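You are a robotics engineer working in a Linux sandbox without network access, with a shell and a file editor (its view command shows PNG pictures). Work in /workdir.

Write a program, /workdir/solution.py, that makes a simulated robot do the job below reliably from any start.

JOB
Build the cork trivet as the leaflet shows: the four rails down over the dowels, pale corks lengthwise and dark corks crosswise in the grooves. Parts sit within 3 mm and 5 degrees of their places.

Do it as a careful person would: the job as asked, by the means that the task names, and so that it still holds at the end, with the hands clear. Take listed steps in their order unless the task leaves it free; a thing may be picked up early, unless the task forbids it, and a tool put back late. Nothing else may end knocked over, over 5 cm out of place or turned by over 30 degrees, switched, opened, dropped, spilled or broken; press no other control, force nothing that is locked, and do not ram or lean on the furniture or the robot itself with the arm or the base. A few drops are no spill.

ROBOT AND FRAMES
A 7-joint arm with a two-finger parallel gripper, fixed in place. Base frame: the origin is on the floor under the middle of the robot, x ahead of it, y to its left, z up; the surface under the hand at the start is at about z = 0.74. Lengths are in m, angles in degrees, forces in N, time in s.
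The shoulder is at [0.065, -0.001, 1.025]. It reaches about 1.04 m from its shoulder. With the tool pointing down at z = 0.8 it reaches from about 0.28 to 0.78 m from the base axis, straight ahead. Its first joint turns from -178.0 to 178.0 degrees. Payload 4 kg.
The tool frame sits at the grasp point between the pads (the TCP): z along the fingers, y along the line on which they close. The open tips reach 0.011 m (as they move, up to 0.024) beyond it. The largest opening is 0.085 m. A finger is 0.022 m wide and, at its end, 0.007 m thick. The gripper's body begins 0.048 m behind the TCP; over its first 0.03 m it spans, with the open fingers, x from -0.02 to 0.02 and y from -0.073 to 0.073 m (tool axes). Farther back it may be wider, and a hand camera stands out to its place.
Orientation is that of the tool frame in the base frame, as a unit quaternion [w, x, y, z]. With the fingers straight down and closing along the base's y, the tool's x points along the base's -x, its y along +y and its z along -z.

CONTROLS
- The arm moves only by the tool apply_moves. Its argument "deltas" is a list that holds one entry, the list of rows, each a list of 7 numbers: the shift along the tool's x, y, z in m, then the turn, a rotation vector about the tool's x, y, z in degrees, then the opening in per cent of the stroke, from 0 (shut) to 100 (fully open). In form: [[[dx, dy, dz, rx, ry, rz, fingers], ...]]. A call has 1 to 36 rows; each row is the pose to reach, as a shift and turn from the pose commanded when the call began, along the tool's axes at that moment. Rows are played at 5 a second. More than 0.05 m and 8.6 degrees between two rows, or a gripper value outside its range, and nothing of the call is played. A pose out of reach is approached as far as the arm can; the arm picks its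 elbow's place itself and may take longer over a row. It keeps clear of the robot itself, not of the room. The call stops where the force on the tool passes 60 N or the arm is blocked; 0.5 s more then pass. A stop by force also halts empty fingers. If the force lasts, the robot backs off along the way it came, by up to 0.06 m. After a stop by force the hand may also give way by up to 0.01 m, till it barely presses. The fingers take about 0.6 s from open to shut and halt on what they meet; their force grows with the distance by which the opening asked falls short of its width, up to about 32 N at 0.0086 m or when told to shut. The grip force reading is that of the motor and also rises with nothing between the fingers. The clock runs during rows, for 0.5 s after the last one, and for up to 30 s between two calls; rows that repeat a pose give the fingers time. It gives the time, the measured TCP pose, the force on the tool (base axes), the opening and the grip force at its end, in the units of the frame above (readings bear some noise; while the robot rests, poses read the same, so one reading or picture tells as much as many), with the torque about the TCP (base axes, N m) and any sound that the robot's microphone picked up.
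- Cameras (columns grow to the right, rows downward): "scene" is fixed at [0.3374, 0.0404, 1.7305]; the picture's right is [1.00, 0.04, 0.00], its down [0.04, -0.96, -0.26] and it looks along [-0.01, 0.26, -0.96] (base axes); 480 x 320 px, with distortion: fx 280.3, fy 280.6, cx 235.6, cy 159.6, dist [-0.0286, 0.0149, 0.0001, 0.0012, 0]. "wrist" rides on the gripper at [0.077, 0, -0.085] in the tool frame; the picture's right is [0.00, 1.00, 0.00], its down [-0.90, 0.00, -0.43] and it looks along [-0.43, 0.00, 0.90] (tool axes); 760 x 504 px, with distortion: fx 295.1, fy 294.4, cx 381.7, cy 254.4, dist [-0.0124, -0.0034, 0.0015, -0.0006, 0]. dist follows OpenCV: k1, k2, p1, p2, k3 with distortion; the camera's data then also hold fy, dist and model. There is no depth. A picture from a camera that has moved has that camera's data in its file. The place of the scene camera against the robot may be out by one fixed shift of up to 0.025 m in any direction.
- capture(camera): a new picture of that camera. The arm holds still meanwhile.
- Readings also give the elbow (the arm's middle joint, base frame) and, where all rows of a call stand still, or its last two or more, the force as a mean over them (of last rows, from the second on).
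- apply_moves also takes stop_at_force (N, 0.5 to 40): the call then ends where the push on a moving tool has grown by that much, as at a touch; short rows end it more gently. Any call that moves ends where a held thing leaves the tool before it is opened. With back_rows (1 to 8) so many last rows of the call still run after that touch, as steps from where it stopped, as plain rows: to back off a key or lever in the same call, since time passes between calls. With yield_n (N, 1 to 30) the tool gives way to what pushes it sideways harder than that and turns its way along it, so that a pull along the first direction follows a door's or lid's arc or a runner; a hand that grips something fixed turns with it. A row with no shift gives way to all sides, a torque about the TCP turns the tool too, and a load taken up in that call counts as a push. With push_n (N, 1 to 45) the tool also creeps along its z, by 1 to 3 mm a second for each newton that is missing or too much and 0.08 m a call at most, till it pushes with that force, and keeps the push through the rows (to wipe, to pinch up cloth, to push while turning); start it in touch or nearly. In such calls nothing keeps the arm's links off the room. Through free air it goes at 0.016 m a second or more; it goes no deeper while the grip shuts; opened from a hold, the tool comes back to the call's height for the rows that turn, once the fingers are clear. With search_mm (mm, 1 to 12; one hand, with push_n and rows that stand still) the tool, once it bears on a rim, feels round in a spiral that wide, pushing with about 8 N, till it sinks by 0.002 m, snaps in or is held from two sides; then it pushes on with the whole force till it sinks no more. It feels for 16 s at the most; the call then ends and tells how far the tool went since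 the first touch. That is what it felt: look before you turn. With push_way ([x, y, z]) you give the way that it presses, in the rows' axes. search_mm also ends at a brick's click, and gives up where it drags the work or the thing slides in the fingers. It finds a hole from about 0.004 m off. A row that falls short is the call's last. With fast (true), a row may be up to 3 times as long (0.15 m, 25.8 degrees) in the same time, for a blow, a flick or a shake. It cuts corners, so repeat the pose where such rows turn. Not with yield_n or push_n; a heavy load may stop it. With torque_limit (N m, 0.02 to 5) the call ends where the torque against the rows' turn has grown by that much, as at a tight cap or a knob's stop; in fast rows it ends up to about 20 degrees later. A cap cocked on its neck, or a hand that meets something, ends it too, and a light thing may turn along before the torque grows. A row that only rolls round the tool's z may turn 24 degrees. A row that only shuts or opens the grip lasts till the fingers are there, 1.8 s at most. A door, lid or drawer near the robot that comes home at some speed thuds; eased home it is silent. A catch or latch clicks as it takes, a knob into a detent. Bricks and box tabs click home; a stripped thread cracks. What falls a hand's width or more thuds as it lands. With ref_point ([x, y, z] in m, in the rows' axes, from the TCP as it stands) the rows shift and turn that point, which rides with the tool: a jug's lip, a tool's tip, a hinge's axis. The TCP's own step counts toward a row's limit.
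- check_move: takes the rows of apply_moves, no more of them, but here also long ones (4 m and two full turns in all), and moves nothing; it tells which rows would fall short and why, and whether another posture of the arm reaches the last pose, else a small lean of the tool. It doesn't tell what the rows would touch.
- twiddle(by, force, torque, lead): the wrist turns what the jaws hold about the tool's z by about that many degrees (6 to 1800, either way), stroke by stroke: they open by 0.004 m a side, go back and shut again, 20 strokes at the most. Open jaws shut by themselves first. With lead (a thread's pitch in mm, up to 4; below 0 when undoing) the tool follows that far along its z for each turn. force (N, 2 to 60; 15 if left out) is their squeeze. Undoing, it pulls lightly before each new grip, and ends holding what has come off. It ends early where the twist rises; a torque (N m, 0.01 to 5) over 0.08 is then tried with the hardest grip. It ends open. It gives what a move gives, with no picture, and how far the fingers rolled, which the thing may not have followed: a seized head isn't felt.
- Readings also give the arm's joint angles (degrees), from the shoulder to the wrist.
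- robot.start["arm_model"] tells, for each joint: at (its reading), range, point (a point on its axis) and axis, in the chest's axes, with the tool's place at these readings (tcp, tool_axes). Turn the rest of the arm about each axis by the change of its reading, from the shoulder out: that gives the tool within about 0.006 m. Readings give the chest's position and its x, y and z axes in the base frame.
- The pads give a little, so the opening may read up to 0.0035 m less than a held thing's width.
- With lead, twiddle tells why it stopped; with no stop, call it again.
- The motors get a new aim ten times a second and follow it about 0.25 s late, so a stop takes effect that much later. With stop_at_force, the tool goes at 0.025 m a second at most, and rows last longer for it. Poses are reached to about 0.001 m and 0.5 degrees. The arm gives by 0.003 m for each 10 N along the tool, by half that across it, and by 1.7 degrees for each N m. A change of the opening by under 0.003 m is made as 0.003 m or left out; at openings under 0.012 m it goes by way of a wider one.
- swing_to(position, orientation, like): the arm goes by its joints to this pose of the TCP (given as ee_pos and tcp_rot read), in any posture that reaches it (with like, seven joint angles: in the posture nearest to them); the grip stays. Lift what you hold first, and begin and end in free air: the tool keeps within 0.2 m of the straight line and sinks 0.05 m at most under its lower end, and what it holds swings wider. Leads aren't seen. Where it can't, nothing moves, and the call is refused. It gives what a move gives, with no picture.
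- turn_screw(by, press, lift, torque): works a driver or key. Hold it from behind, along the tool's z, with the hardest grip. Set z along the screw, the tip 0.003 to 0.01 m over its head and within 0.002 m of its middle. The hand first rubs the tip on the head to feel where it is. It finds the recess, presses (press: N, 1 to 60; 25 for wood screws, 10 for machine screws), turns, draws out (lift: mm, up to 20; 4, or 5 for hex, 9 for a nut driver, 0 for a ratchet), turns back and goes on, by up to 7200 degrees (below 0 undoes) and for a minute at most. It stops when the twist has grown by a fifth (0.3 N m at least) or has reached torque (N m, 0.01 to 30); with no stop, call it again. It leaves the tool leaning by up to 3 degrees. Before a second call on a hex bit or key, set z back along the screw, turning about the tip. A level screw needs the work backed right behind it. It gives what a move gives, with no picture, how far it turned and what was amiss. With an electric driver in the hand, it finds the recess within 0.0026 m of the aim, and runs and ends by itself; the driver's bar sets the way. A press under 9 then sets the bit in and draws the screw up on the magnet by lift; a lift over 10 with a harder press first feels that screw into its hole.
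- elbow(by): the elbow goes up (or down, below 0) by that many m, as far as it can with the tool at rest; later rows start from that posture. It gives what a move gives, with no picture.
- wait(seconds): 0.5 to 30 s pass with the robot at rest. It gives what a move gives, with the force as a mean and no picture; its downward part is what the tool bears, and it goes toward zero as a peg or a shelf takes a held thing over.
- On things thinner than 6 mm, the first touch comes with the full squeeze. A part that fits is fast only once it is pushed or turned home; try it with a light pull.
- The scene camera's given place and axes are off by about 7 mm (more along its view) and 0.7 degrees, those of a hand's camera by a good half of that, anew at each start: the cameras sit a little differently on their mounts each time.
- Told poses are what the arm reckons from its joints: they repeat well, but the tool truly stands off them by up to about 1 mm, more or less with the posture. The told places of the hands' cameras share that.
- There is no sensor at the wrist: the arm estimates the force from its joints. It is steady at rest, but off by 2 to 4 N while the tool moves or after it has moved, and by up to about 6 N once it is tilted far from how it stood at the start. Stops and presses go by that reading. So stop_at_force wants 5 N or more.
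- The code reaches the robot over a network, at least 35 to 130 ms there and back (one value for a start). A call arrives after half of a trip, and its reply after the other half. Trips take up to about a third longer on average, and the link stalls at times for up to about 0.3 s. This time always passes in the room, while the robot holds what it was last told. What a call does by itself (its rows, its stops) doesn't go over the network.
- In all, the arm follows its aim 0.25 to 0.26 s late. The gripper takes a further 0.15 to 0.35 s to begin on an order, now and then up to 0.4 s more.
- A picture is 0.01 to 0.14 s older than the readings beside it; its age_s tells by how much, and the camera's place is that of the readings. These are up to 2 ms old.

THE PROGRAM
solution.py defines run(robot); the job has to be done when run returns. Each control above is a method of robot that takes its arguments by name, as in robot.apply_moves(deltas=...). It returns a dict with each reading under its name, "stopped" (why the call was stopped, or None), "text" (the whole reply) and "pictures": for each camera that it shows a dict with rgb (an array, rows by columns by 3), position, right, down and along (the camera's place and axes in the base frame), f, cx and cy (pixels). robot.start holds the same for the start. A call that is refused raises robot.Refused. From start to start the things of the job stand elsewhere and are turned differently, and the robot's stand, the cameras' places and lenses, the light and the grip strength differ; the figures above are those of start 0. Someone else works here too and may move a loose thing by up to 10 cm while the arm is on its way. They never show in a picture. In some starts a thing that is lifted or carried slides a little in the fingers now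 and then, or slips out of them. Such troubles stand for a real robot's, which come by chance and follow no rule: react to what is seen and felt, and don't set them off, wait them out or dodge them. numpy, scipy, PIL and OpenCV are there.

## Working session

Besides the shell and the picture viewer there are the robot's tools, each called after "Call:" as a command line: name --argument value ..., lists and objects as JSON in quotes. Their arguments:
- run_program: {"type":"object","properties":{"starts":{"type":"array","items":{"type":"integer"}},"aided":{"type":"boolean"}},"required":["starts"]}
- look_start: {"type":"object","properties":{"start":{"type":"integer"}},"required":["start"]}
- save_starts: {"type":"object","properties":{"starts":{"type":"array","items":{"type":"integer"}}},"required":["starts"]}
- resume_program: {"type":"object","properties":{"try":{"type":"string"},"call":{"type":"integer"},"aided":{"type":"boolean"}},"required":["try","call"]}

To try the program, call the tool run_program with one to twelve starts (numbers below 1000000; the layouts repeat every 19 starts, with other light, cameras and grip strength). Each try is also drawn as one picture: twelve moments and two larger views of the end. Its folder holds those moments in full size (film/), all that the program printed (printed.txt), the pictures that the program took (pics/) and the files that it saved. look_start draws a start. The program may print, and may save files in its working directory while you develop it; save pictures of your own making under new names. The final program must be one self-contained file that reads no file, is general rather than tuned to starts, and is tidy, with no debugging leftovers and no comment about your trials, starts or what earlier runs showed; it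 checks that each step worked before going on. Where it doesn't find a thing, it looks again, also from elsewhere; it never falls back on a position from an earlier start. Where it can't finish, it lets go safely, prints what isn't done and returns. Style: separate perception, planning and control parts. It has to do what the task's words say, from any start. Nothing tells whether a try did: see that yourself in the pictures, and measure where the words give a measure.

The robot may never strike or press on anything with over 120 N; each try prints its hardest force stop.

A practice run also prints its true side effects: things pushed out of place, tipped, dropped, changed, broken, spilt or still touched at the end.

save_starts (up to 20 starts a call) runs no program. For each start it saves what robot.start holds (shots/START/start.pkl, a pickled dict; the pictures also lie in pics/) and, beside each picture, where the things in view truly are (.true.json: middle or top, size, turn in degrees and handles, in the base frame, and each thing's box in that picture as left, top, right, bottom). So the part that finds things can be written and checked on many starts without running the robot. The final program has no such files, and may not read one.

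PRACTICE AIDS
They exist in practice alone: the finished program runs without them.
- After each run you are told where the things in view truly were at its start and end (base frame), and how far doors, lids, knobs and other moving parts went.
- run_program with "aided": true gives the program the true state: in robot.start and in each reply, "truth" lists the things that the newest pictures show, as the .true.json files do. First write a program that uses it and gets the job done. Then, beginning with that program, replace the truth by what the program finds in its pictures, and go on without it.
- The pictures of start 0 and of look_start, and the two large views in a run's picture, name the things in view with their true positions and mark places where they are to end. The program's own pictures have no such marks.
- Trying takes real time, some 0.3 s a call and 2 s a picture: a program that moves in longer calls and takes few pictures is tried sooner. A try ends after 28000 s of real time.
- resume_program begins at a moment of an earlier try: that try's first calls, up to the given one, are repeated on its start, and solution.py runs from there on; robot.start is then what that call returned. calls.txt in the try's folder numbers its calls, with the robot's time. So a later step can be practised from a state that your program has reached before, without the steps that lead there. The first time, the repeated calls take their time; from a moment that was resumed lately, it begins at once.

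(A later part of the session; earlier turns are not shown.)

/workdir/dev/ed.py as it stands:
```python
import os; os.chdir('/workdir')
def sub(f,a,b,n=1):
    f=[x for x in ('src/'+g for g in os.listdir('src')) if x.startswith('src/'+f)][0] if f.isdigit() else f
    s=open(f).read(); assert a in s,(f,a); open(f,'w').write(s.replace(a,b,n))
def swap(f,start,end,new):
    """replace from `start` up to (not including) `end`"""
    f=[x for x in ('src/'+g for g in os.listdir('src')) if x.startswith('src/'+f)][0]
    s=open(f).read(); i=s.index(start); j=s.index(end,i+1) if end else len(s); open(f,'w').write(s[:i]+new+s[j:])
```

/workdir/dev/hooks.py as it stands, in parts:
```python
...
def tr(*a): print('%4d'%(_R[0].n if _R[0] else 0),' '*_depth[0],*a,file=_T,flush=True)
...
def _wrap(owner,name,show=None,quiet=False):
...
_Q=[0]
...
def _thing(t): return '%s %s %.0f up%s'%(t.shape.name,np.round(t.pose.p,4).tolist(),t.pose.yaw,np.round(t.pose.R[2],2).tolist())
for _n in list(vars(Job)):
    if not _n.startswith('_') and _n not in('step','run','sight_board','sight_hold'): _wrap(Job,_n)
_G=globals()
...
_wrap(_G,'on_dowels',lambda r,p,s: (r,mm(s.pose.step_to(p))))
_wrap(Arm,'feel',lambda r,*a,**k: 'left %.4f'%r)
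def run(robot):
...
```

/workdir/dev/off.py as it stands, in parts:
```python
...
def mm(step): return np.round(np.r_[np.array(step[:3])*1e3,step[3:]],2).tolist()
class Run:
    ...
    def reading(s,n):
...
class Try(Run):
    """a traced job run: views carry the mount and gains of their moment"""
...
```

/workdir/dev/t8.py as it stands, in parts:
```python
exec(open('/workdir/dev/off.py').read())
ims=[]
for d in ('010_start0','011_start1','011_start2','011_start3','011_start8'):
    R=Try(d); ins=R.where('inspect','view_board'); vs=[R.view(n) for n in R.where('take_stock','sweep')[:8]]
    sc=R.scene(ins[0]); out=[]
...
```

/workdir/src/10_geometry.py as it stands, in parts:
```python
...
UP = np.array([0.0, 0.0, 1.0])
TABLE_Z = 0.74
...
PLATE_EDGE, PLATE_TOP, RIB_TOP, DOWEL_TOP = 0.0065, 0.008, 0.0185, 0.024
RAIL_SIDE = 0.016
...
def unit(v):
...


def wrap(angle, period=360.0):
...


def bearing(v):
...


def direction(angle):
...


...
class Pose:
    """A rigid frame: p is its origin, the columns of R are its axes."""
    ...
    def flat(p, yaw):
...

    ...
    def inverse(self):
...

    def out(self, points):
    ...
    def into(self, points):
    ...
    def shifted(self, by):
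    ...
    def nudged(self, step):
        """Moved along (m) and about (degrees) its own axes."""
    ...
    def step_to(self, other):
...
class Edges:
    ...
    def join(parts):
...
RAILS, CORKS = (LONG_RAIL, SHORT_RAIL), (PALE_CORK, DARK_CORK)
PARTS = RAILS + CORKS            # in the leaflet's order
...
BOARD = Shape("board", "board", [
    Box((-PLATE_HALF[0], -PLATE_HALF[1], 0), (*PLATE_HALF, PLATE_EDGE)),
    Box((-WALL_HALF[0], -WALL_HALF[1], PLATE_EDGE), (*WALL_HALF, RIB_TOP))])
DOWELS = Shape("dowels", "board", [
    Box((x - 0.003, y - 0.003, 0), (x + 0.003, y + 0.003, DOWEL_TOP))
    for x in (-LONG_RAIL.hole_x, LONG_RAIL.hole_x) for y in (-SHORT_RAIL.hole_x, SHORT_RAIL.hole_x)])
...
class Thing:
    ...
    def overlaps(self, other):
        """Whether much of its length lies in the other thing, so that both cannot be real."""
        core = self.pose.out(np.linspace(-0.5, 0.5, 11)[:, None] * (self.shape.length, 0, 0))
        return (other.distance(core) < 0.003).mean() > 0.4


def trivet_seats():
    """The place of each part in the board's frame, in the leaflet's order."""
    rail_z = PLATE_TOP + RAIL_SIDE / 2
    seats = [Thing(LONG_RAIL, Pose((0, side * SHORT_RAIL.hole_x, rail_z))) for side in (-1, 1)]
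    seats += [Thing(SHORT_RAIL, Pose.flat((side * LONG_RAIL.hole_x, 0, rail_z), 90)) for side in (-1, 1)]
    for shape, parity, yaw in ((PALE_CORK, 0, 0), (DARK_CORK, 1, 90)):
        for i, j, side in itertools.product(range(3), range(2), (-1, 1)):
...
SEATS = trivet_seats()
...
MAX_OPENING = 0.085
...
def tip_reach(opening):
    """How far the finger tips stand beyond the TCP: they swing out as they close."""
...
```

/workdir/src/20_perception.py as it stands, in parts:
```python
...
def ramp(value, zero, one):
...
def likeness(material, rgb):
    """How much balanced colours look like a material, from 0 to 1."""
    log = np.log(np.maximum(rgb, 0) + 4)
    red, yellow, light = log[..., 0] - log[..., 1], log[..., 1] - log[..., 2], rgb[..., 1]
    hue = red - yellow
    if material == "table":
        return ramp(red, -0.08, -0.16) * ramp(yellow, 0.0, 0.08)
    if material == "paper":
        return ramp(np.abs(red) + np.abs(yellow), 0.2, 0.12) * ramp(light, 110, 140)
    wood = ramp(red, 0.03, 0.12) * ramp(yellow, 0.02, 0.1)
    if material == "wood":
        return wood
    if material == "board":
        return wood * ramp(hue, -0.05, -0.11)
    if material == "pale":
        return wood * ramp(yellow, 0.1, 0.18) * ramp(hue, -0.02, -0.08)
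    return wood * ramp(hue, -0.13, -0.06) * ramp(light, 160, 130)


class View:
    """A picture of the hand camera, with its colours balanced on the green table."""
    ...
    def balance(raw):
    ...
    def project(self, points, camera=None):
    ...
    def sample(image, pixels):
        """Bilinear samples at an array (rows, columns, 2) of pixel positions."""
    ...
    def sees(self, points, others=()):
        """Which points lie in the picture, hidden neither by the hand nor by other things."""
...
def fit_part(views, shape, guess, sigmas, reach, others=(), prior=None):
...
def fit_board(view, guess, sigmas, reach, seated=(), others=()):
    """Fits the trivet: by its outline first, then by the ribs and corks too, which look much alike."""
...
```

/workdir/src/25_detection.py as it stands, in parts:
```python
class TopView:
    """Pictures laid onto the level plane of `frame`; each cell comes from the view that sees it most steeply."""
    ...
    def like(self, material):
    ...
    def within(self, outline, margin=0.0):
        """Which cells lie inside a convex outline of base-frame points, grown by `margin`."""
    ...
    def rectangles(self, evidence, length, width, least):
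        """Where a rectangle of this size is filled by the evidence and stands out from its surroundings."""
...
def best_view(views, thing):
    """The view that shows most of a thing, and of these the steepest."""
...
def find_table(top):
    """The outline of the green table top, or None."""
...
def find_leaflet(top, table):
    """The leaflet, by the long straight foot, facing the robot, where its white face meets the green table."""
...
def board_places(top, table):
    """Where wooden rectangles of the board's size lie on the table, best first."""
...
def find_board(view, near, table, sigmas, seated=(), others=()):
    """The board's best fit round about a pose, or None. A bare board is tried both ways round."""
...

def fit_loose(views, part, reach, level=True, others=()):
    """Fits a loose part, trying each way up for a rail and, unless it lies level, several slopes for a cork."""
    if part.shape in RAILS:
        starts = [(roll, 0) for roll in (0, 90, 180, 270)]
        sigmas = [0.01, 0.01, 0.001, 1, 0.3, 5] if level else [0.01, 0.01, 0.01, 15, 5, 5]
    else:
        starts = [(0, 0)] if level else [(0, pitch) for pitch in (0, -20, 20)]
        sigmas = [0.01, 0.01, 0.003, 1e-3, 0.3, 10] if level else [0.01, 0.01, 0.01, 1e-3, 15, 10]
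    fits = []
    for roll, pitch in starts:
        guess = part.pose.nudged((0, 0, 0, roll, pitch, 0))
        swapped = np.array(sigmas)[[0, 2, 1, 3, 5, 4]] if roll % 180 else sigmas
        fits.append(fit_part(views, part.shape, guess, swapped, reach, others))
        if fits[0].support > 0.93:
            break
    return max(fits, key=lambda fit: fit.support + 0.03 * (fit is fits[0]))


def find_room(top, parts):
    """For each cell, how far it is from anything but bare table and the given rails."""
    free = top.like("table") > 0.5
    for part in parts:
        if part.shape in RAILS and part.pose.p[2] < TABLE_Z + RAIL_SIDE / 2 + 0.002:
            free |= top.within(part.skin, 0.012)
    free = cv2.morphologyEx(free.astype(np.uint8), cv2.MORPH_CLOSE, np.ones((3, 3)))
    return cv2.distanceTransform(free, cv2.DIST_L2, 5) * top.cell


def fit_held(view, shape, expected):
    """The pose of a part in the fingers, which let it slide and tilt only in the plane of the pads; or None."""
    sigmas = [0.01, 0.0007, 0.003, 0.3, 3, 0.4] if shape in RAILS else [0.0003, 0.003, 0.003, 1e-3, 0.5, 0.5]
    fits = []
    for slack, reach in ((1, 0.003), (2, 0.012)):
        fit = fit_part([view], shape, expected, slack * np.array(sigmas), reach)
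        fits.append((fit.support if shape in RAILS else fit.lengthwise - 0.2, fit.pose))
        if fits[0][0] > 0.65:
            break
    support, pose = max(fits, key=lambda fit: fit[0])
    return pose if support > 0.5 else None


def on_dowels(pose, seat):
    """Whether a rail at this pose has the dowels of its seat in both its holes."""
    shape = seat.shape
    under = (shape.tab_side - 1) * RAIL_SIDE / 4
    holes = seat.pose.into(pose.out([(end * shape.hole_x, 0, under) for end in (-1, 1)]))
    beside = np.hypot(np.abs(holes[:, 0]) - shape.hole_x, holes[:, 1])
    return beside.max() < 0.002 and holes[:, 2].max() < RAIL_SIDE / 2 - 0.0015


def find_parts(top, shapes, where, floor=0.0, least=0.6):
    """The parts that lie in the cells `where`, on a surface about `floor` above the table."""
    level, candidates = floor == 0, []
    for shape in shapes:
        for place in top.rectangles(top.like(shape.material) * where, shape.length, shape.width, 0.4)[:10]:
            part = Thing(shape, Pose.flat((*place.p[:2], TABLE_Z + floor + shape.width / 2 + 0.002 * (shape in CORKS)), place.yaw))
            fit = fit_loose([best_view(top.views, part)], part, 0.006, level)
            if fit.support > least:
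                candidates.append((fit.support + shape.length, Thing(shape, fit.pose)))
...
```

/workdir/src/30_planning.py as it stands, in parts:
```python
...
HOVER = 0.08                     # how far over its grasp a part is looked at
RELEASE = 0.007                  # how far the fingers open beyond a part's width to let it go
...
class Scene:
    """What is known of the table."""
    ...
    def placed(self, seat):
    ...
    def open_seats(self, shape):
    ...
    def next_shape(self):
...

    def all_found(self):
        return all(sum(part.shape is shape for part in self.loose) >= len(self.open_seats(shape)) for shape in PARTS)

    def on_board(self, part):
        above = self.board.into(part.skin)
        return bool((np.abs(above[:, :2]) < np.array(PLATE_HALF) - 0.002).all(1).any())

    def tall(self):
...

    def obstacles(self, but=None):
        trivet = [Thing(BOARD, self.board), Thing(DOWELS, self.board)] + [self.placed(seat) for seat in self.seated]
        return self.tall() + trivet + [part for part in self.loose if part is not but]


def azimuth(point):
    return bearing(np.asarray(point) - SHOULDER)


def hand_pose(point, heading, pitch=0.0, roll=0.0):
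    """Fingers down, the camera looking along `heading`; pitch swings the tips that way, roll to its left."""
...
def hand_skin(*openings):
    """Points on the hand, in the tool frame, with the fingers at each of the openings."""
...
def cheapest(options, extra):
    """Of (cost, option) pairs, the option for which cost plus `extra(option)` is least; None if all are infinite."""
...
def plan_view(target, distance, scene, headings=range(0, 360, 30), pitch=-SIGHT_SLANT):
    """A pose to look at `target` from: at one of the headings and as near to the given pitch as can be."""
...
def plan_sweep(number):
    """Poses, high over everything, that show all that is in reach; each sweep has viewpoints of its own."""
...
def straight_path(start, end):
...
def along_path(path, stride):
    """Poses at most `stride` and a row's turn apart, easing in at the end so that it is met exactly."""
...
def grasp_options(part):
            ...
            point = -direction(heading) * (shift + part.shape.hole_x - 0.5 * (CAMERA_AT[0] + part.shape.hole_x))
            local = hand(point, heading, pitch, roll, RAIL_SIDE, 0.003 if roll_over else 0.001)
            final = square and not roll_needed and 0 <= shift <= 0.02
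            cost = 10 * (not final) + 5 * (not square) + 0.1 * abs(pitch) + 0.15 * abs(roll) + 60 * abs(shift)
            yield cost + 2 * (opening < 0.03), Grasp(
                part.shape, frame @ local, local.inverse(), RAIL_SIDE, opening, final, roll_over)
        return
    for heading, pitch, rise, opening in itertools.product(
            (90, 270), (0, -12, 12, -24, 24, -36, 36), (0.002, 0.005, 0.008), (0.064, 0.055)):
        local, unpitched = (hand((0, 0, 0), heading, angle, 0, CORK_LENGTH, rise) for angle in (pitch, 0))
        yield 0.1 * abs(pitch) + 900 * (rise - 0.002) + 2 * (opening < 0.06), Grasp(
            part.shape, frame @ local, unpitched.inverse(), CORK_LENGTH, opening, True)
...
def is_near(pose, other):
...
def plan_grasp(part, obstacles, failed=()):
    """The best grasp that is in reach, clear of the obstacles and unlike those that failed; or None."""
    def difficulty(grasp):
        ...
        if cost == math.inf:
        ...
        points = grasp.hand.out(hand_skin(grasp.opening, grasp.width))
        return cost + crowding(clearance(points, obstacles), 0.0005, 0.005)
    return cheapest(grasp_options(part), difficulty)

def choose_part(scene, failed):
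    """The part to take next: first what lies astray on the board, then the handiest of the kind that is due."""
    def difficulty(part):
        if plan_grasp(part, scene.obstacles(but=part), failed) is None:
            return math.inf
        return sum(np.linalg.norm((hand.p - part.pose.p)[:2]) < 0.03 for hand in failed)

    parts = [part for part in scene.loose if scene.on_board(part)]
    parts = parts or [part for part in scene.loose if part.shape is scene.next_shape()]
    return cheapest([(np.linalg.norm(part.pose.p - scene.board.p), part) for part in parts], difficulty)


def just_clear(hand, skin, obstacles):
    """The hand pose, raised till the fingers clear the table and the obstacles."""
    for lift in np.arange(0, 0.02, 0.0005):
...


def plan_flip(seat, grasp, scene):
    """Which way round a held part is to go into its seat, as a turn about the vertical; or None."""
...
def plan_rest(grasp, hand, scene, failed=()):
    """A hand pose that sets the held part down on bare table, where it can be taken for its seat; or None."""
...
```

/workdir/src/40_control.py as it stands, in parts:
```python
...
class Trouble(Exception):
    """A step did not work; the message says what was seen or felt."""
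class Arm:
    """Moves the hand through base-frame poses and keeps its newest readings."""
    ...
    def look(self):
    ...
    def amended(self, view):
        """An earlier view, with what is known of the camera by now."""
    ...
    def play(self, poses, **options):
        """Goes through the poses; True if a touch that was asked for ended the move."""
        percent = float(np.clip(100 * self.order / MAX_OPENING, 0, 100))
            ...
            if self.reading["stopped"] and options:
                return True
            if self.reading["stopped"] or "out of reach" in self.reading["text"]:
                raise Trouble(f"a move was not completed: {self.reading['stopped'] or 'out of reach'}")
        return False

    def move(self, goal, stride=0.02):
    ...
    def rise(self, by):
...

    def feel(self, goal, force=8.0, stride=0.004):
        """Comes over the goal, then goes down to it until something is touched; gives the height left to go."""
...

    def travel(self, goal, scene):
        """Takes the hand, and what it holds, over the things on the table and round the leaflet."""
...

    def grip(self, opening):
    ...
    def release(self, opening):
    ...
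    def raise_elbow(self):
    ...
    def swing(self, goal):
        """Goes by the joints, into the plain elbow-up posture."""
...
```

View /workdir/v/a.png

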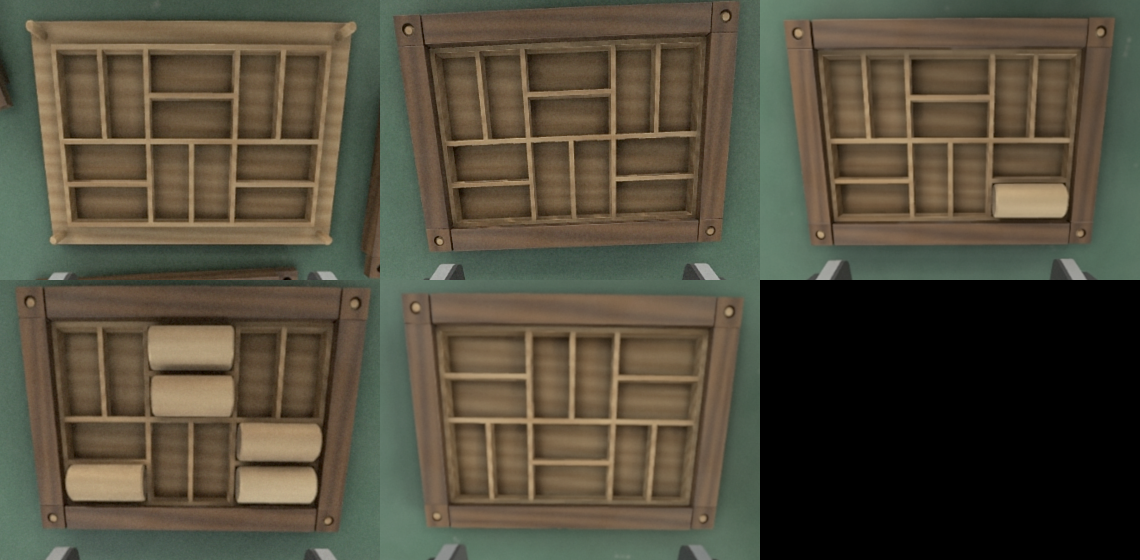

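```bash
cd /workdir && python3 - <<'E'
exec(open('/workdir/dev/ed.py').read())
sub('20','''        return wood * ramp(yellow, 0.1, 0.18) * ramp(hue, -0.02, -0.08)''','''        return wood * ramp(yellow, 0.1, 0.18) * ramp(hue, -0.02, -0.08) * ramp(light, 45, 125)''')
swap('25','def fit_loose(',None,'''def find_room(top, parts):
    """For each cell, how far it is from anything but bare table and the rails that lie on it."""
    free = top.like("table") > 0.5
    for part in parts:
        if part.shape in RAILS and part.pose.p[2] < TABLE_Z + RAIL_SIDE / 2 + 0.002:
            free |= top.within(part.skin, 0.012)
    free = cv2.morphologyEx(free.astype(np.uint8), cv2.MORPH_CLOSE, np.ones((3, 3)))
    return cv2.distanceTransform(free, cv2.DIST_L2, 5) * top.cell


def has_colour(view, part, others=()):
    """Whether the part's top has the part's colour; None if it is hidden."""
    top = part.pose.out(np.linspace(-0.38, 0.38, 15)[:, None] * (part.shape.length, 0, 0)) + UP * part.shape.width / 2
    top = top[view.sees(top, others)]
    if len(top) < 5:
        return None
    return likeness(part.shape.material, view.sample(view.soft, view.project(top)[None])).mean() > 0.7


def fit_loose(views, part, reach, level=True):
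    """Fits a loose part, trying each way up for a rail and, unless it lies level, several slopes."""
    guess = part.pose
    if part.shape in RAILS:
        starts = list(itertools.product((0,) if level else (0, -6, 6), (0, 90, 180, 270)))
        sigmas = np.array([0.01, 0.01, 0.0003, 0.1, 0.05, 5] if level else [0.01, 0.01, 0.01, 15, 5, 5])
    else:
        starts = [(pitch, 0) for pitch in ((0,) if level else (0, -20, 20))]
        sigmas = np.array([0.01, 0.01, 0.003, 1e-3, 0.3, 10] if level else [0.01, 0.01, 0.01, 1e-3, 15, 10])
    if level:
        guess = Pose.flat((*guess.p[:2], TABLE_Z + part.shape.width / 2 + 0.003 * (part.shape in CORKS)), guess.yaw)
    fits = []
    for pitch, roll in starts:
        fits.append(fit_part(views, part.shape, guess.nudged((0, 0, 0, 0, pitch, 0)).nudged((0, 0, 0, roll, 0, 0)),
                             sigmas[[0, 2, 1, 3, 5, 4]] if roll % 180 else sigmas, reach))
        if fits[0].support > 0.93:
            break
    return max(fits, key=lambda fit: fit.support + 0.02 * (fit is fits[0]))


def find_parts(top, where, level, least, known=()):
    """The parts, other than the known ones, that lie in the cells `where`."""
    candidates = []
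    for shape in PARTS:
        for place in top.rectangles(top.like(shape.material) * where, shape.length, shape.width, 0.35)[:12]:
            part = Thing(shape, place.shifted(-UP * 0.004))
            view = best_view(top.views, part)
            fit = fit_loose([view], part, 0.006, level)
            if fit.support < least and level:
                fit = fit_loose([view], part, 0.006, False)
            if fit.support > least and has_colour(view, Thing(shape, fit.pose)):
                candidates.append((fit.support + shape.length, Thing(shape, fit.pose)))
    parts = []
    for _, part in sorted(candidates, key=lambda candidate: -candidate[0]):
        if not any(part.overlaps(other) for other in parts) and not any(part.lies_in(other) for other in known):
            parts.append(part)
    return parts


def board_top(view, board):
    return TopView([view], board.shifted(UP * 0.03), (0.21, 0.19), 0.002)


def find_strays(top, before, seated):
    """Parts that lie on the trivet or against it. Over seated parts, only what has changed since `before` counts."""
    where = np.ones(top.seen.shape, bool)
    for part in seated:
        where &= ~top.within(part.skin, 0.004)
    if before is not None:
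        change = np.abs(np.log(top.rgb + 4) - np.log(before.rgb + 4)).max(-1) * (top.seen & before.seen)
        where |= cv2.GaussianBlur(change, (0, 0), 1.5) > 0.1
    return find_parts(top, where & top.within(top.frame.out(BOARD.corners), 0.09), False, 0.6, seated)


def is_seated(view, seat, others):
    """Whether a part is seen in its place, within the job's measure; what is hidden counts as unchanged."""
    coloured = has_colour(view, seat, others)
    if coloured is None:
        return True
    fit = fit_part([view], seat.shape, seat.pose, [0.003, 0.003, 0.001, 0.1, 0.5, 3], 0.003, others)
    return coloured and fit.lengthwise > 0.5 and Thing(seat.shape, fit.pose).lies_in(seat)


def fit_held(view, shape, expected):
    """The pose of a part in the fingers, which let it slide and tilt only in the plane of the pads; or None."""
    if shape in CORKS:
        for reach, least in ((0.003, 0.45), (0.009, 0.8)):
            fit = fit_part([view], shape, expected, [0.0003, 0.004, 0.002, 1e-3, 0.5, 0.5], reach)
            _, across, up = expected.into(fit.pose.p)
            if fit.lengthwise > least and abs(across) < 0.01 and -0.01 < up < 0.003:
                return fit.pose
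        return None
    fit = fit_part([view], shape, expected, [0.01, 0.0007, 0.0007, 0.3, 3, 0.4], 0.003)
    if fit.support < 0.7:
        fit = max((fit_part([view], shape, expected.nudged((shift, 0, 0, 0, pitch, 0)),
                            [0.01, 0.0007, 0.003, 0.3, 4, 0.4], 0.007)
                   for shift in (0, -0.012, 0.012) for pitch in (0, -8, 8, -16, 16)), key=lambda fit: fit.support)
    return fit.pose if fit.support > 0.55 else None


def on_dowels(pose, seat):
    """Whether a rail at this pose has the dowels of its seat well inside both its holes."""
    shape = seat.shape
    under = (shape.tab_side - 1) * RAIL_SIDE / 4
    holes = seat.pose.into(pose.out([(end * shape.hole_x, 0, under) for end in (-1, 1)]))
    beside = np.hypot(np.abs(holes[:, 0]) - shape.hole_x, holes[:, 1])
    return beside.max() < 0.002 and holes[:, 2].max() < RAIL_SIDE / 2 - 0.002
''')
sub('10','''        return (other.distance(core) < 0.003).mean() > 0.4
''','''        return (other.distance(core) < 0.003).mean() > 0.4

    def lies_in(self, place):
        """Whether, seen from above, it is the right part for a place and within 3 mm and 5 degrees of it."""
        there = place.pose.inverse() @ self.pose
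        right_way_up = self.shape in CORKS or there.R[2, 2] > 0.9
        return (self.shape is place.shape and right_way_up and np.linalg.norm(there.p[:2]) < 0.003
                and abs(wrap(there.yaw, 180)) < 5)
''')
swap('30','    def all_found(','    def on_board(','')
swap('30','def choose_part(','def just_clear(','''def choose_part(scene, failed):
    """The part to take next: first what lies astray on the board, then the handiest of the kind that is due."""
    def order(part):
        return np.linalg.norm(part.pose.p - scene.board.p) - 20 * part.pose.p[2] - 2 * scene.on_board(part)

    def difficulty(part):
        failures = sum(np.linalg.norm((hand.p - part.pose.p)[:2]) < 0.03 for hand in failed)
        return 0.7 * failures + (plan_grasp(part, scene.obstacles(but=part), failed) is None)

    return cheapest([(order(part), part) for part in scene.loose
                     if part.shape is scene.next_shape() or scene.on_board(part)], difficulty)


''')
sub('30','''(0.002, 0.005, 0.008), (0.064, 0.055)):''','''(0.002, 0.005, 0.0075, 0.0095), (0.064, 0.054)):''')
sub('30','''obstacles), 0.0005, 0.005)''','''obstacles), 0.0002, 0.005)''')
swap('40','    def feel(','    def travel(','''    def feel(self, goal, force=8.0, way=-UP):
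        """Lines up with the goal, then goes that way to it until something is touched; gives what is left to go."""
        first = max(0.0, (goal.p - self.pose.p) @ way - 0.005)
        poses = along_path(straight_path(self.pose, goal.shifted(-way * first)), 0.02)
        poses += [goal.shifted(-way * left) for left in np.linspace(first, 0, 1 + math.ceil(first / 0.004))[1:]]
        self.play(poses, stop_at_force=force)
        return (goal.p - self.pose.p) @ way

''')
sub('40','''        """Goes through the poses; True if a touch that was asked for ended the move."""''','''        """Goes through the poses, unless a touch that was asked for ends the move."""''')
sub('40','''                return True
            if self.reading["stopped"] or''','''                return
            if self.reading["stopped"] or''')
sub('40','''or 'out of reach'}")
        return False
''','''or 'out of reach'}")
''')
sub('40','''    def feel(self''','''    def rise_to(self, height):
        if self.pose.p[2] < height - 0.002:
            self.rise(height - self.pose.p[2])

    def feel(self''')
E
cat > src/50_job.py <<'E'


# ======================================================================================
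# The job
# ======================================================================================

PATIENCE = 22                    # steps that may pass without a further part being seated
BOARD_ROUGHLY = [0.01, 0.01, 0.01, 1, 1, 3]            # sigmas, before the camera is calibrated
BOARD_ON_TABLE = [0.01, 0.01, 0.0005, 0.1, 0.1, 3]
CALIBRATION_VIEWS = [            # twist, pitch, distance, shift to the side
    (100, -15, 0.27, 0), (60, 0, 0.21, 0.07), (20, -28, 0.2, -0.07),
    (-20, 0, 0.21, 0.07), (-60, 0, 0.21, -0.07), (-100, -25, 0.2, 0)]


class Job:
    def __init__(self, robot):
        self.arm, self.scene = Arm(robot), Scene()
        self.sweeps, self.calibrated, self.stale = 0, False, True
        self.tidy_board = None
        self.failed_grasps, self.failed_rests = [], []

    def run(self):
        most, idle = 0, 0
        while not self.is_done() and idle < PATIENCE:
            try:
                self.step()
            except Trouble as trouble:
                print(f"Trouble: {trouble}.")
                self.stale = True
                with contextlib.suppress(Trouble):
                    self.arm.rise_to(TABLE_Z + 0.08)
            seated = len(self.scene.seated)
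            most, idle = max(most, seated), 0 if seated > most else idle + 1
        self.finish()

    def is_done(self):
        return len(self.scene.seated) == len(SEATS) and not self.stale

    def step(self):
        grasp = self.arm.grasp
        if grasp and grasp.final and grasp.shape is self.scene.next_shape() and not self.stale:
            self.assemble()
        elif grasp:
            self.set_down()
        elif self.stale:
            self.take_stock()
        else:
            self.fetch()

    def finish(self):
        arm = self.arm
        with contextlib.suppress(Trouble):
            if arm.grasp:
                arm.feel(arm.pose.shifted(UP * (TABLE_Z - arm.pose.p[2])))
                arm.release(arm.grasp.width + RELEASE)
            arm.rise_to(TABLE_Z + 0.12)
        left = [f"{len(seats)} x {shape.name}" for shape in PARTS if (seats := self.scene.open_seats(shape))]
        print("The trivet is built." if self.is_done() else f"Not done: {', '.join(left) or 'the last check'}.")

    # ---- Looking

    def sweep(self):
        """Pictures of all that is in reach."""
        arm, poses = self.arm, plan_sweep(self.sweeps)
        if azimuth(arm.pose.p) < 0:
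            poses.reverse()
        self.sweeps += 1
        arm.order = MAX_OPENING
        if self.scene.table is None:
            arm.rise_to(poses[0].p[2])
            arm.swing(poses[0])
        views = []
        for pose in poses:
            arm.travel(pose, self.scene)
            views.append(arm.look())
        if arm.gains is None:
            arm.gains = View.balance(np.concatenate([view.picture["rgb"] for view in views]).astype(np.float32))
        return views

    def take_stock(self):
        """Finds the table, the leaflet, the board and all parts anew."""
        arm, scene = self.arm, self.scene
        views = self.sweep()

        def plan_of(height, cell):
            return TopView([arm.amended(view) for view in views], Pose((0.3, 0, TABLE_Z + height)),
                           (0.7, 1.0), cell, scene.tall())

        leaflet, scene.leaflet = scene.leaflet, None
        top = plan_of(0.0, 0.004)
        table = find_table(top)
        scene.leaflet = table is not None and find_leaflet(top, table) or leaflet
        if table is None:
            raise Trouble("the table is not in sight")
        scene.table = table
        places = board_places(plan_of(RIB_TOP, 0.004), table)
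        if places:
            yaw = scene.board.yaw if scene.board else 0.0
            scene.board = Pose.flat(places[0].p, yaw + wrap(places[0].yaw - yaw, 180))
        elif scene.board is None:
            raise Trouble("the board is not in sight")
        if not self.calibrated:
            self.calibrate()
        top = plan_of(0.014, 0.0025)
        where = top.within(table, 0.02) & ~top.within(scene.board.out(BOARD.corners))
        scene.loose = [part for part in find_parts(top, where, True, 0.5) if not scene.on_board(part)]
        scene.grid = plan_of(0.0, 0.004)
        scene.room = find_room(scene.grid, scene.loose)
        self.inspect()
        self.stale = False

    def calibrate(self):
        """Finds how the camera sits on the hand, by looking at the board from all round."""
        arm, scene = self.arm, self.scene
        arm.mount, fits, heading = Pose(), [], azimuth(scene.board.p) + 180
        for twist, pitch, distance, aside in CALIBRATION_VIEWS:
            target = scene.board.p + aside * direction(heading + twist + 90)
            pose = plan_view(target, distance, scene, [heading + twist], pitch)
            if pose is None:
                continue
            arm.travel(pose, scene)
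            fit = find_board(arm.look(), scene.board, scene.table, BOARD_ROUGHLY)
            arm.raise_elbow()
            if fit and fit.support > 0.65:
                fits.append(fit)
                arm.mount, scene.board, miss = calibrate(fits, fit.pose, arm.mount)
                if miss > 0.9:
                    raise Trouble("the views of the board do not agree")
        if len(fits) < 4:
            raise Trouble("the board was not seen well enough to calibrate the camera")
        self.calibrated = True

    def sight_board(self, view):
        """Measures the board where it was last seen; False if it is not there."""
        fit = fit_board(view, self.scene.board, BOARD_ON_TABLE, 0.003, self.scene.seated, self.arm.held())
        if fit.support > 0.55:
            self.scene.board = Pose.flat((*fit.pose.p[:2], TABLE_Z), fit.pose.yaw)
        return fit.support > 0.55

    def view_board(self, headings=(90, 270)):
        """A picture from right over the board, which is sought round about if it has been moved."""
        arm, scene = self.arm, self.scene
        for _ in range(3):
            pose = plan_view(scene.board.p, 0.22, scene, [scene.board.yaw + heading for heading in headings])
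            pose = pose or plan_view(scene.board.p, 0.22, scene)
            if pose is None:
                break
            arm.travel(pose, scene)
            view, aimed_at = arm.look(), scene.board
            if not self.sight_board(view):
                fit = find_board(view, scene.board, scene.table, BOARD_ON_TABLE, scene.seated, arm.held())
                if fit is None or fit.support < 0.45:
                    break
                scene.board = Pose.flat((*fit.pose.p[:2], TABLE_Z), fit.pose.yaw)
            if is_near(scene.board, aimed_at):
                return view
        raise Trouble("the board is not where it was seen")

    def inspect(self):
        """Looks the trivet over: for parts that lie astray, and that each seated part is in its place."""
        arm, scene = self.arm, self.scene
        arm.order = MAX_OPENING
        view = self.view_board()
        top = board_top(view, scene.board)
        if self.stale:
            strays = find_strays(top, self.tidy_board, [scene.placed(seat) for seat in scene.seated])
            scene.loose = strays + [part for part in scene.loose if not any(part.overlaps(s) for s in strays)]

        def doubted(view, seats):
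            return [seat for seat in seats if not is_seated(view, scene.placed(seat), scene.things(but=seat))]

        amiss = doubted(view, scene.seated)
        amiss = amiss and doubted(self.view_board((0, 180)), amiss)
        arm.raise_elbow()
        if amiss:
            scene.seated = [seat for seat in scene.seated if seat not in amiss]
            raise Trouble(f"a {amiss[0].shape.name} is not seen in its place")
        if not any(scene.on_board(part) for part in scene.loose):
            self.tidy_board = top

    def sight_part(self, part):
        """Measures a loose part from where the hand is, and from the side too unless it plainly lies level."""
        arm, scene = self.arm, self.scene
        views = [arm.look()]
        fit = fit_loose(views, part, 0.006)
        if fit.support < 0.8 or fit.pose.p[2] > TABLE_Z + 0.02 or scene.on_board(part):
            heading = bearing(-arm.pose.R[:, 0])
            pose = plan_view(part.pose.p, 0.2, scene, [heading + 70, heading - 70], 5)
            if pose:
                arm.travel(pose, scene)
                views.append(arm.look())
            fit = max((fit_loose(views, Thing(part.shape, part.pose.shifted(UP * lift)), 0.006, False)
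                       for lift in (0, 0.008, -0.008)), key=lambda fit: fit.support)
        if fit.support < 0.5 or has_colour(views[0], Thing(part.shape, fit.pose)) is False:
            raise Trouble(f"the {part.shape.name} is not where it was seen")
        part.pose = fit.pose

    def sight_hold(self, view):
        """Measures how the part lies in the fingers; False if it cannot be made out."""
        grasp = self.arm.grasp
        pose = fit_held(view, grasp.shape, view.tool @ grasp.hold)
        if pose:
            grasp.hold = view.tool.inverse() @ pose
        return pose is not None

    # ---- Handling

    def fetch(self):
        """Takes up the next part after a close look; one that lies in a seat already is just pressed home."""
        arm, scene = self.arm, self.scene
        part = choose_part(scene, self.failed_grasps)
        if part is None:
            raise Trouble(f"no {scene.next_shape().name} is in sight")
        grasp = plan_grasp(part, scene.obstacles(but=part), self.failed_grasps)
        hover = grasp.hand.shifted(UP * HOVER) if grasp else plan_view(part.pose.p, 0.2, scene)
        self.failed_grasps.append(grasp.hand if grasp else part.pose)
        if hover is None:
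            raise Trouble(f"the {part.shape.name} is out of reach")
        arm.order = grasp.opening if grasp else MAX_OPENING
        arm.travel(hover, scene)
        self.sight_part(part)
        self.failed_grasps.pop()
        seat = next((seat for seat in scene.open_seats(part.shape) if part.lies_in(scene.placed(seat))), None)
        if seat and self.press_home(seat):
            scene.loose.remove(part)
            self.inspect()
        else:
            self.pick(part)

    def pick(self, part):
        arm, scene = self.arm, self.scene
        grasp = plan_grasp(part, scene.obstacles(but=part), self.failed_grasps)
        self.failed_grasps.append(grasp.hand if grasp else part.pose)
        if grasp is None:
            raise Trouble(f"there is no way to take the {part.shape.name}")
        arm.order = grasp.opening
        arm.travel(grasp.hand.nudged((0, 0, -0.03, 0, 0, 0)), scene)
        if arm.feel(grasp.hand, way=grasp.hand.R[:, 2]) > 0.003:
            raise Trouble(f"the fingers met something on the way to the {part.shape.name}")
        held = abs(arm.grip(0.0) - grasp.width) < 0.004
        if held and part.shape in RAILS:
            held = fit_held(arm.look(), part.shape, part.pose) is not None
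        if not held:
            arm.release(grasp.opening)
            raise Trouble(f"the fingers did not close on the {part.shape.name} as planned")
        self.failed_grasps.pop()
        scene.loose.remove(part)
        arm.grasp = grasp
        arm.rise(0.03)

    def set_down(self):
        """Lays the held part on bare table; a rail that is not right way up is tipped onto its next face."""
        arm, scene, grasp = self.arm, self.scene, self.arm.grasp
        hand = plan_rest(grasp, arm.pose, scene, self.failed_rests)
        if hand is None:
            self.failed_rests.clear()
            raise Trouble(f"there is no room to set the {grasp.shape.name} down")
        self.failed_rests.append((hand @ grasp.hold).p)
        arm.travel(hand.shifted(UP * 0.03), scene)
        if arm.feel(hand) > 0.008:
            raise Trouble("something lies where the part was to be set down")
        self.failed_rests.pop()
        lying = arm.pose @ grasp.hold
        arm.release(grasp.width + RELEASE)
        arm.move(arm.pose.nudged((0, 0, -0.03, 0, 0, 0)), 0.01)
        middle = lying.p - np.sign(grasp.roll_over) * RAIL_SIDE / 2 * direction(lying.yaw + 90)
        scene.loose.append(Thing(grasp.shape, Pose.flat((*middle[:2], TABLE_Z + grasp.shape.width / 2), lying.yaw)))

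    def assemble(self):
        """Puts the held part into the farthest of its seats, presses it home and checks the trivet."""
        arm, scene = self.arm, self.scene
        seat = max(scene.open_seats(arm.grasp.shape),
                   key=lambda seat: np.linalg.norm(scene.placed(seat).pose.p - arm.pose.p))
        if not any(self.insert(seat) for _ in range(4)):
            raise Trouble(f"the {seat.shape.name} does not go into its seat")
        arm.release(arm.grasp.width + RELEASE)
        arm.rise(0.025)
        if not self.press_home(seat):
            raise Trouble(f"the {seat.shape.name} is not felt in its seat")
        self.inspect()

    def insert(self, seat):
        """Lowers the held part as far into its seat as the fingers can follow; False if it did not go in."""
        arm, scene, grasp = self.arm, self.scene, self.arm.grasp
        is_rail, flip = seat.shape in RAILS, plan_flip(seat, grasp, scene)
        if flip is None:
            raise Trouble(f"the seat of the {seat.shape.name} is out of reach")

        def hand_at(height, outward=0.0):
            shift = UP * height + outward * unit(scene.board.R @ (seat.pose.p * (1, 1, 0)))
            return (scene.placed(seat).pose @ Pose.flat((0, 0, 0), flip) @ grasp.hold.inverse()).shifted(shift)

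        arm.travel(hand_at(0.028, 0.022 if is_rail else 0.0), scene)
        view = arm.look()
        if not self.sight_hold(view) and is_rail:
            raise Trouble(f"the {seat.shape.name} cannot be made out in the fingers")
        if not self.sight_board(view):
            self.view_board()
            return False
        if is_rail:
            arm.move(hand_at(0.026))
        goal = just_clear(hand_at(0.0), hand_skin(grasp.width, grasp.width + RELEASE), scene.obstacles())
        went_in = arm.feel(goal) < 0.0025
        if went_in and is_rail:
            view = arm.look()
            went_in = (self.sight_hold(view) and self.sight_board(view)
                       and on_dowels(view.tool @ grasp.hold, scene.placed(seat)))
        if not went_in:
            arm.rise(0.025)
        return went_in

    def press_home(self, seat):
        """Presses on a part with shut fingers, harder if it is tight; True once its top is felt at the right height."""
        arm, scene = self.arm, self.scene
        top = scene.placed(seat).pose.p + UP * seat.shape.width / 2
        home = hand_pose(top + UP * tip_reach(0.0), bearing(-arm.pose.R[:, 0]))
        arm.grip(0.0)
        if not is_near(arm.pose.shifted(UP * (home.p[2] - arm.pose.p[2])), home):
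            arm.travel(home.shifted(UP * 0.025), scene)
        for force in (10.0, 25.0):
            depth = 0.003 + 0.0004 * force
            height = arm.feel(home.shifted(-UP * depth), force) - depth
            arm.rise(0.012)
            if not 0.002 < height < 0.009:
                break
        if abs(height) <= 0.002:
            scene.seated.append(seat)
        return abs(height) <= 0.002


def run(robot):
    Job(robot).run()
E
python3 - <<'E'
exec(open('/workdir/dev/ed.py').read())
swap('30','    def obstacles(','def azimuth(','''    def things(self, but=None):
        """The board and all parts, but for one seat or loose part."""
        return ([Thing(BOARD, self.board)] + [self.placed(seat) for seat in self.seated if seat is not but]
                + [part for part in self.loose if part is not but])

    def obstacles(self, but=None):
        return self.tall() + [Thing(DOWELS, self.board)] + self.things(but)


''')
sub('25','''    return likeness(part.shape.material, view.sample(view.soft, view.project(top)[None])).mean() > 0.7''','''    return bool(likeness(part.shape.material, view.sample(view.soft, view.project(top)[None])).mean() > 0.7)''')
sub('dev/hooks.py',"""not in('step','run','sight_board','sight_hold')""","""not in('step','run','sight_board','sight_hold','is_done')""")
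sub('dev/hooks.py',"""_wrap(Arm,'feel'""","""_wrap(_G,'fit_held',lambda r,v,s,e: (s.name,r and mm(e.step_to(r))))
_G['is_seated']=(lambda f: lambda v,s,o: (_Q.__setitem__(0,_Q[0]+1),r:=f(v,s,o),_Q.__setitem__(0,_Q[0]-1),r or tr('NOT SEATED',_thing(s)),r)[-1])(is_seated)
_wrap(Arm,'feel'""")
E
cat > dev/t9.py <<'E'
exec(open('/workdir/dev/off.py').read())
import time
for d in sys.argv[1:]:
    R=Try(d); before=None; t0=time.time(); bad=[]; ins=R.where('inspect','view_board')
    for n in ins[:18]:
        v=R.view(n); sc=R.scene(n); f=fit_board(v,sc.board,BOARD_ON_TABLE,0.003,sc.seated)
        if f.support<.55: continue
        sc.board=Pose.flat((*f.pose.p[:2],TABLE_Z),f.pose.yaw); top=board_top(v,sc.board)
        wrong=[SEATS.index(s) for s in SEATS if is_seated(v,sc.placed(s),sc.things(but=s))!=(s in sc.seated)]
        st=find_strays(top,before,[sc.placed(s) for s in sc.seated]); before=top
        st=[(p.shape.name,(sc.board.into(p.pose.p)*1e3).round().tolist()) for p in st if not any(p.overlaps(q) for q in sc.loose)]
        if wrong or st: print(d,n,'wrong',wrong,'strays',st)
    print(d,len(ins),time.time()-t0)
E
python3 dev/t9.py 010_start0 011_start1 011_start2 011_start3 011_start8
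```

```text
010_start0 37 wrong [] strays [('short rail', [-137.0, 91.0, 22.0])]
010_start0 55 wrong [] strays [('short rail', [6.0, 63.0, 26.0]), ('short rail', [-136.0, 92.0, 22.0])]
010_start0 73 wrong [] strays [('short rail', [-4.0, -61.0, 31.0]), ('short rail', [-6.0, 62.0, 28.0])]
010_start0 91 wrong [] strays [('long rail', [-109.0, 17.0, -8.0]), ('short rail', [6.0, -63.0, 27.0]), ('long rail', [-2.0, -66.0, 17.0]), ('long rail', [5.0, 63.0, 27.0]), ('short rail', [-92.0, 4.0, 23.0])]
010_start0 109 wrong [] strays [('long rail', [105.0, -17.0, -1.0]), ('short rail', [92.0, -1.0, 23.0])]
010_start0 173 wrong [] strays [('long rail', [-107.0, -18.0, -4.0]), ('long rail', [108.0, -17.0, -7.0]), ('long rail', [5.0, -65.0, 24.0]), ('long rail', [-0.0, 67.0, 15.0]), ('short rail', [92.0, 3.0, 23.0])]
010_start0 205 wrong [] strays [('pale cork', [-61.0, -46.0, 3.0])]
010_start0 17 49.47330689430237
011_start1 55 wrong [] strays [('short rail', [5.0, 61.0, 32.0])]
011_start1 73 wrong [] strays [('short rail', [6.0, -62.0, 28.0])]
011_start1 120 wrong [2] strays [('long rail', [-94.0, -26.0, 19.0])]
011_start1 167 wrong [2] strays [('long rail', [-96.0, -24.0, 14.0]), ('long rail', [-89.0, 48.0, 28.0])]
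011_start1 199 wrong [2] strays [('long rail', [108.0, -19.0, -8.0]), ('long rail', [-90.0, 48.0, 26.0])]
011_start1 218 wrong [2] strays [('long rail', [-97.0, -22.0, 10.0]), ('long rail', [-1.0, -66.0, 15.0]), ('long rail', [2.0, 67.0, 13.0]), ('long rail', [99.0, -24.0, 8.0]), ('short rail', [6.0, 62.0, 28.0]), ('long rail', [90.0, -48.0, 25.0]), ('short rail', [-5.0, -63.0, 27.0])]
011_start1 235 wrong [2] strays [('long rail', [-97.0, 28.0, 11.0])]
011_start1 252 wrong [2] strays [('long rail', [-107.0, -21.0, -5.0])]
011_start1 271 wrong [2] strays []
011_start1 289 wrong [2] strays []
011_start1 305 wrong [2] strays [('long rail', [-90.0, 48.0, 27.0])]
011_start1 325 wrong [2] strays [('long rail', [-96.0, -23.0, 12.0]), ('short rail', [-88.0, -21.0, 31.0])]
011_start1 343 wrong [2] strays [('long rail', [-97.0, -24.0, 11.0])]
011_start1 360 wrong [2] strays [('long rail', [-97.0, -22.0, 11.0]), ('long rail', [-90.0, 47.0, 25.0]), ('long rail', [0.0, 66.0, 17.0]), ('short rail', [6.0, 62.0, 29.0])]
011_start1 380 wrong [2] strays [('short rail', [-89.0, -20.0, 28.0])]
011_start1 398 wrong [2] strays [('long rail', [-1.0, -66.0, 16.0]), ('long rail', [-96.0, -23.0, 13.0]), ('long rail', [91.0, 32.0, 24.0]), ('short rail', [23.0, 62.0, 27.0])]
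011_start1 20 56.6471848487854
011_start2 35 wrong [] strays [('long rail', [88.0, -149.0, 28.0]), ('short rail', [-118.0, 59.0, 24.0])]
011_start2 54 wrong [] strays [('short rail', [-7.0, 64.0, 24.0]), ('long rail', [-114.0, 87.0, 24.0])]
011_start2 85 wrong [] strays [('short rail', [4.0, -61.0, 33.0]), ('short rail', [-8.0, 64.0, 22.0])]
011_start2 108 wrong [] strays [('long rail', [104.0, -19.0, 0.0]), ('short rail', [-7.0, 63.0, 25.0]), ('long rail', [3.0, -66.0, 16.0]), ('short rail', [-7.0, -61.0, 32.0])]
011_start2 136 wrong [] strays [('long rail', [-107.0, -20.0, -5.0]), ('long rail', [-95.0, 26.0, 15.0])]
011_start2 6 28.651065587997437
011_start3 81 wrong [] strays [('short rail', [3.0, -61.0, 34.0])]
011_start3 99 wrong [] strays [('short rail', [-6.0, 62.0, 28.0]), ('long rail', [6.0, -62.0, 28.0])]
011_start3 117 wrong [] strays [('long rail', [5.0, -65.0, 20.0]), ('short rail', [-5.0, 62.0, 30.0]), ('long rail', [104.0, 23.0, 0.0]), ('long rail', [93.0, -28.0, 18.0]), ('long rail', [4.0, 66.0, 19.0])]
011_start3 135 wrong [] strays [('long rail', [-91.0, -25.0, 20.0])]
011_start3 151 wrong [] strays [('long rail', [-0.0, 67.0, 16.0]), ('long rail', [92.0, -29.0, 18.0]), ('short rail', [-22.0, 63.0, 27.0]), ('short rail', [23.0, -63.0, 27.0])]
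011_start3 167 wrong [] strays [('long rail', [107.0, 18.0, -5.0]), ('long rail', [-109.0, 18.0, -7.0]), ('long rail', [5.0, -66.0, 19.0]), ('long rail', [1.0, 66.0, 16.0]), ('short rail', [22.0, 63.0, 27.0])]
011_start3 10 35.33797788619995
011_start8 58 wrong [] strays [('short rail', [6.0, -62.0, 29.0])]
011_start8 101 wrong [] strays [('short rail', [-5.0, 61.0, 32.0])]
011_start8 119 wrong [] strays [('long rail', [102.0, -20.0, 5.0]), ('long rail', [93.0, 26.0, 19.0])]
011_start8 140 wrong [] strays [('long rail', [-98.0, -23.0, 11.0])]
011_start8 6 13.011236667633057
```

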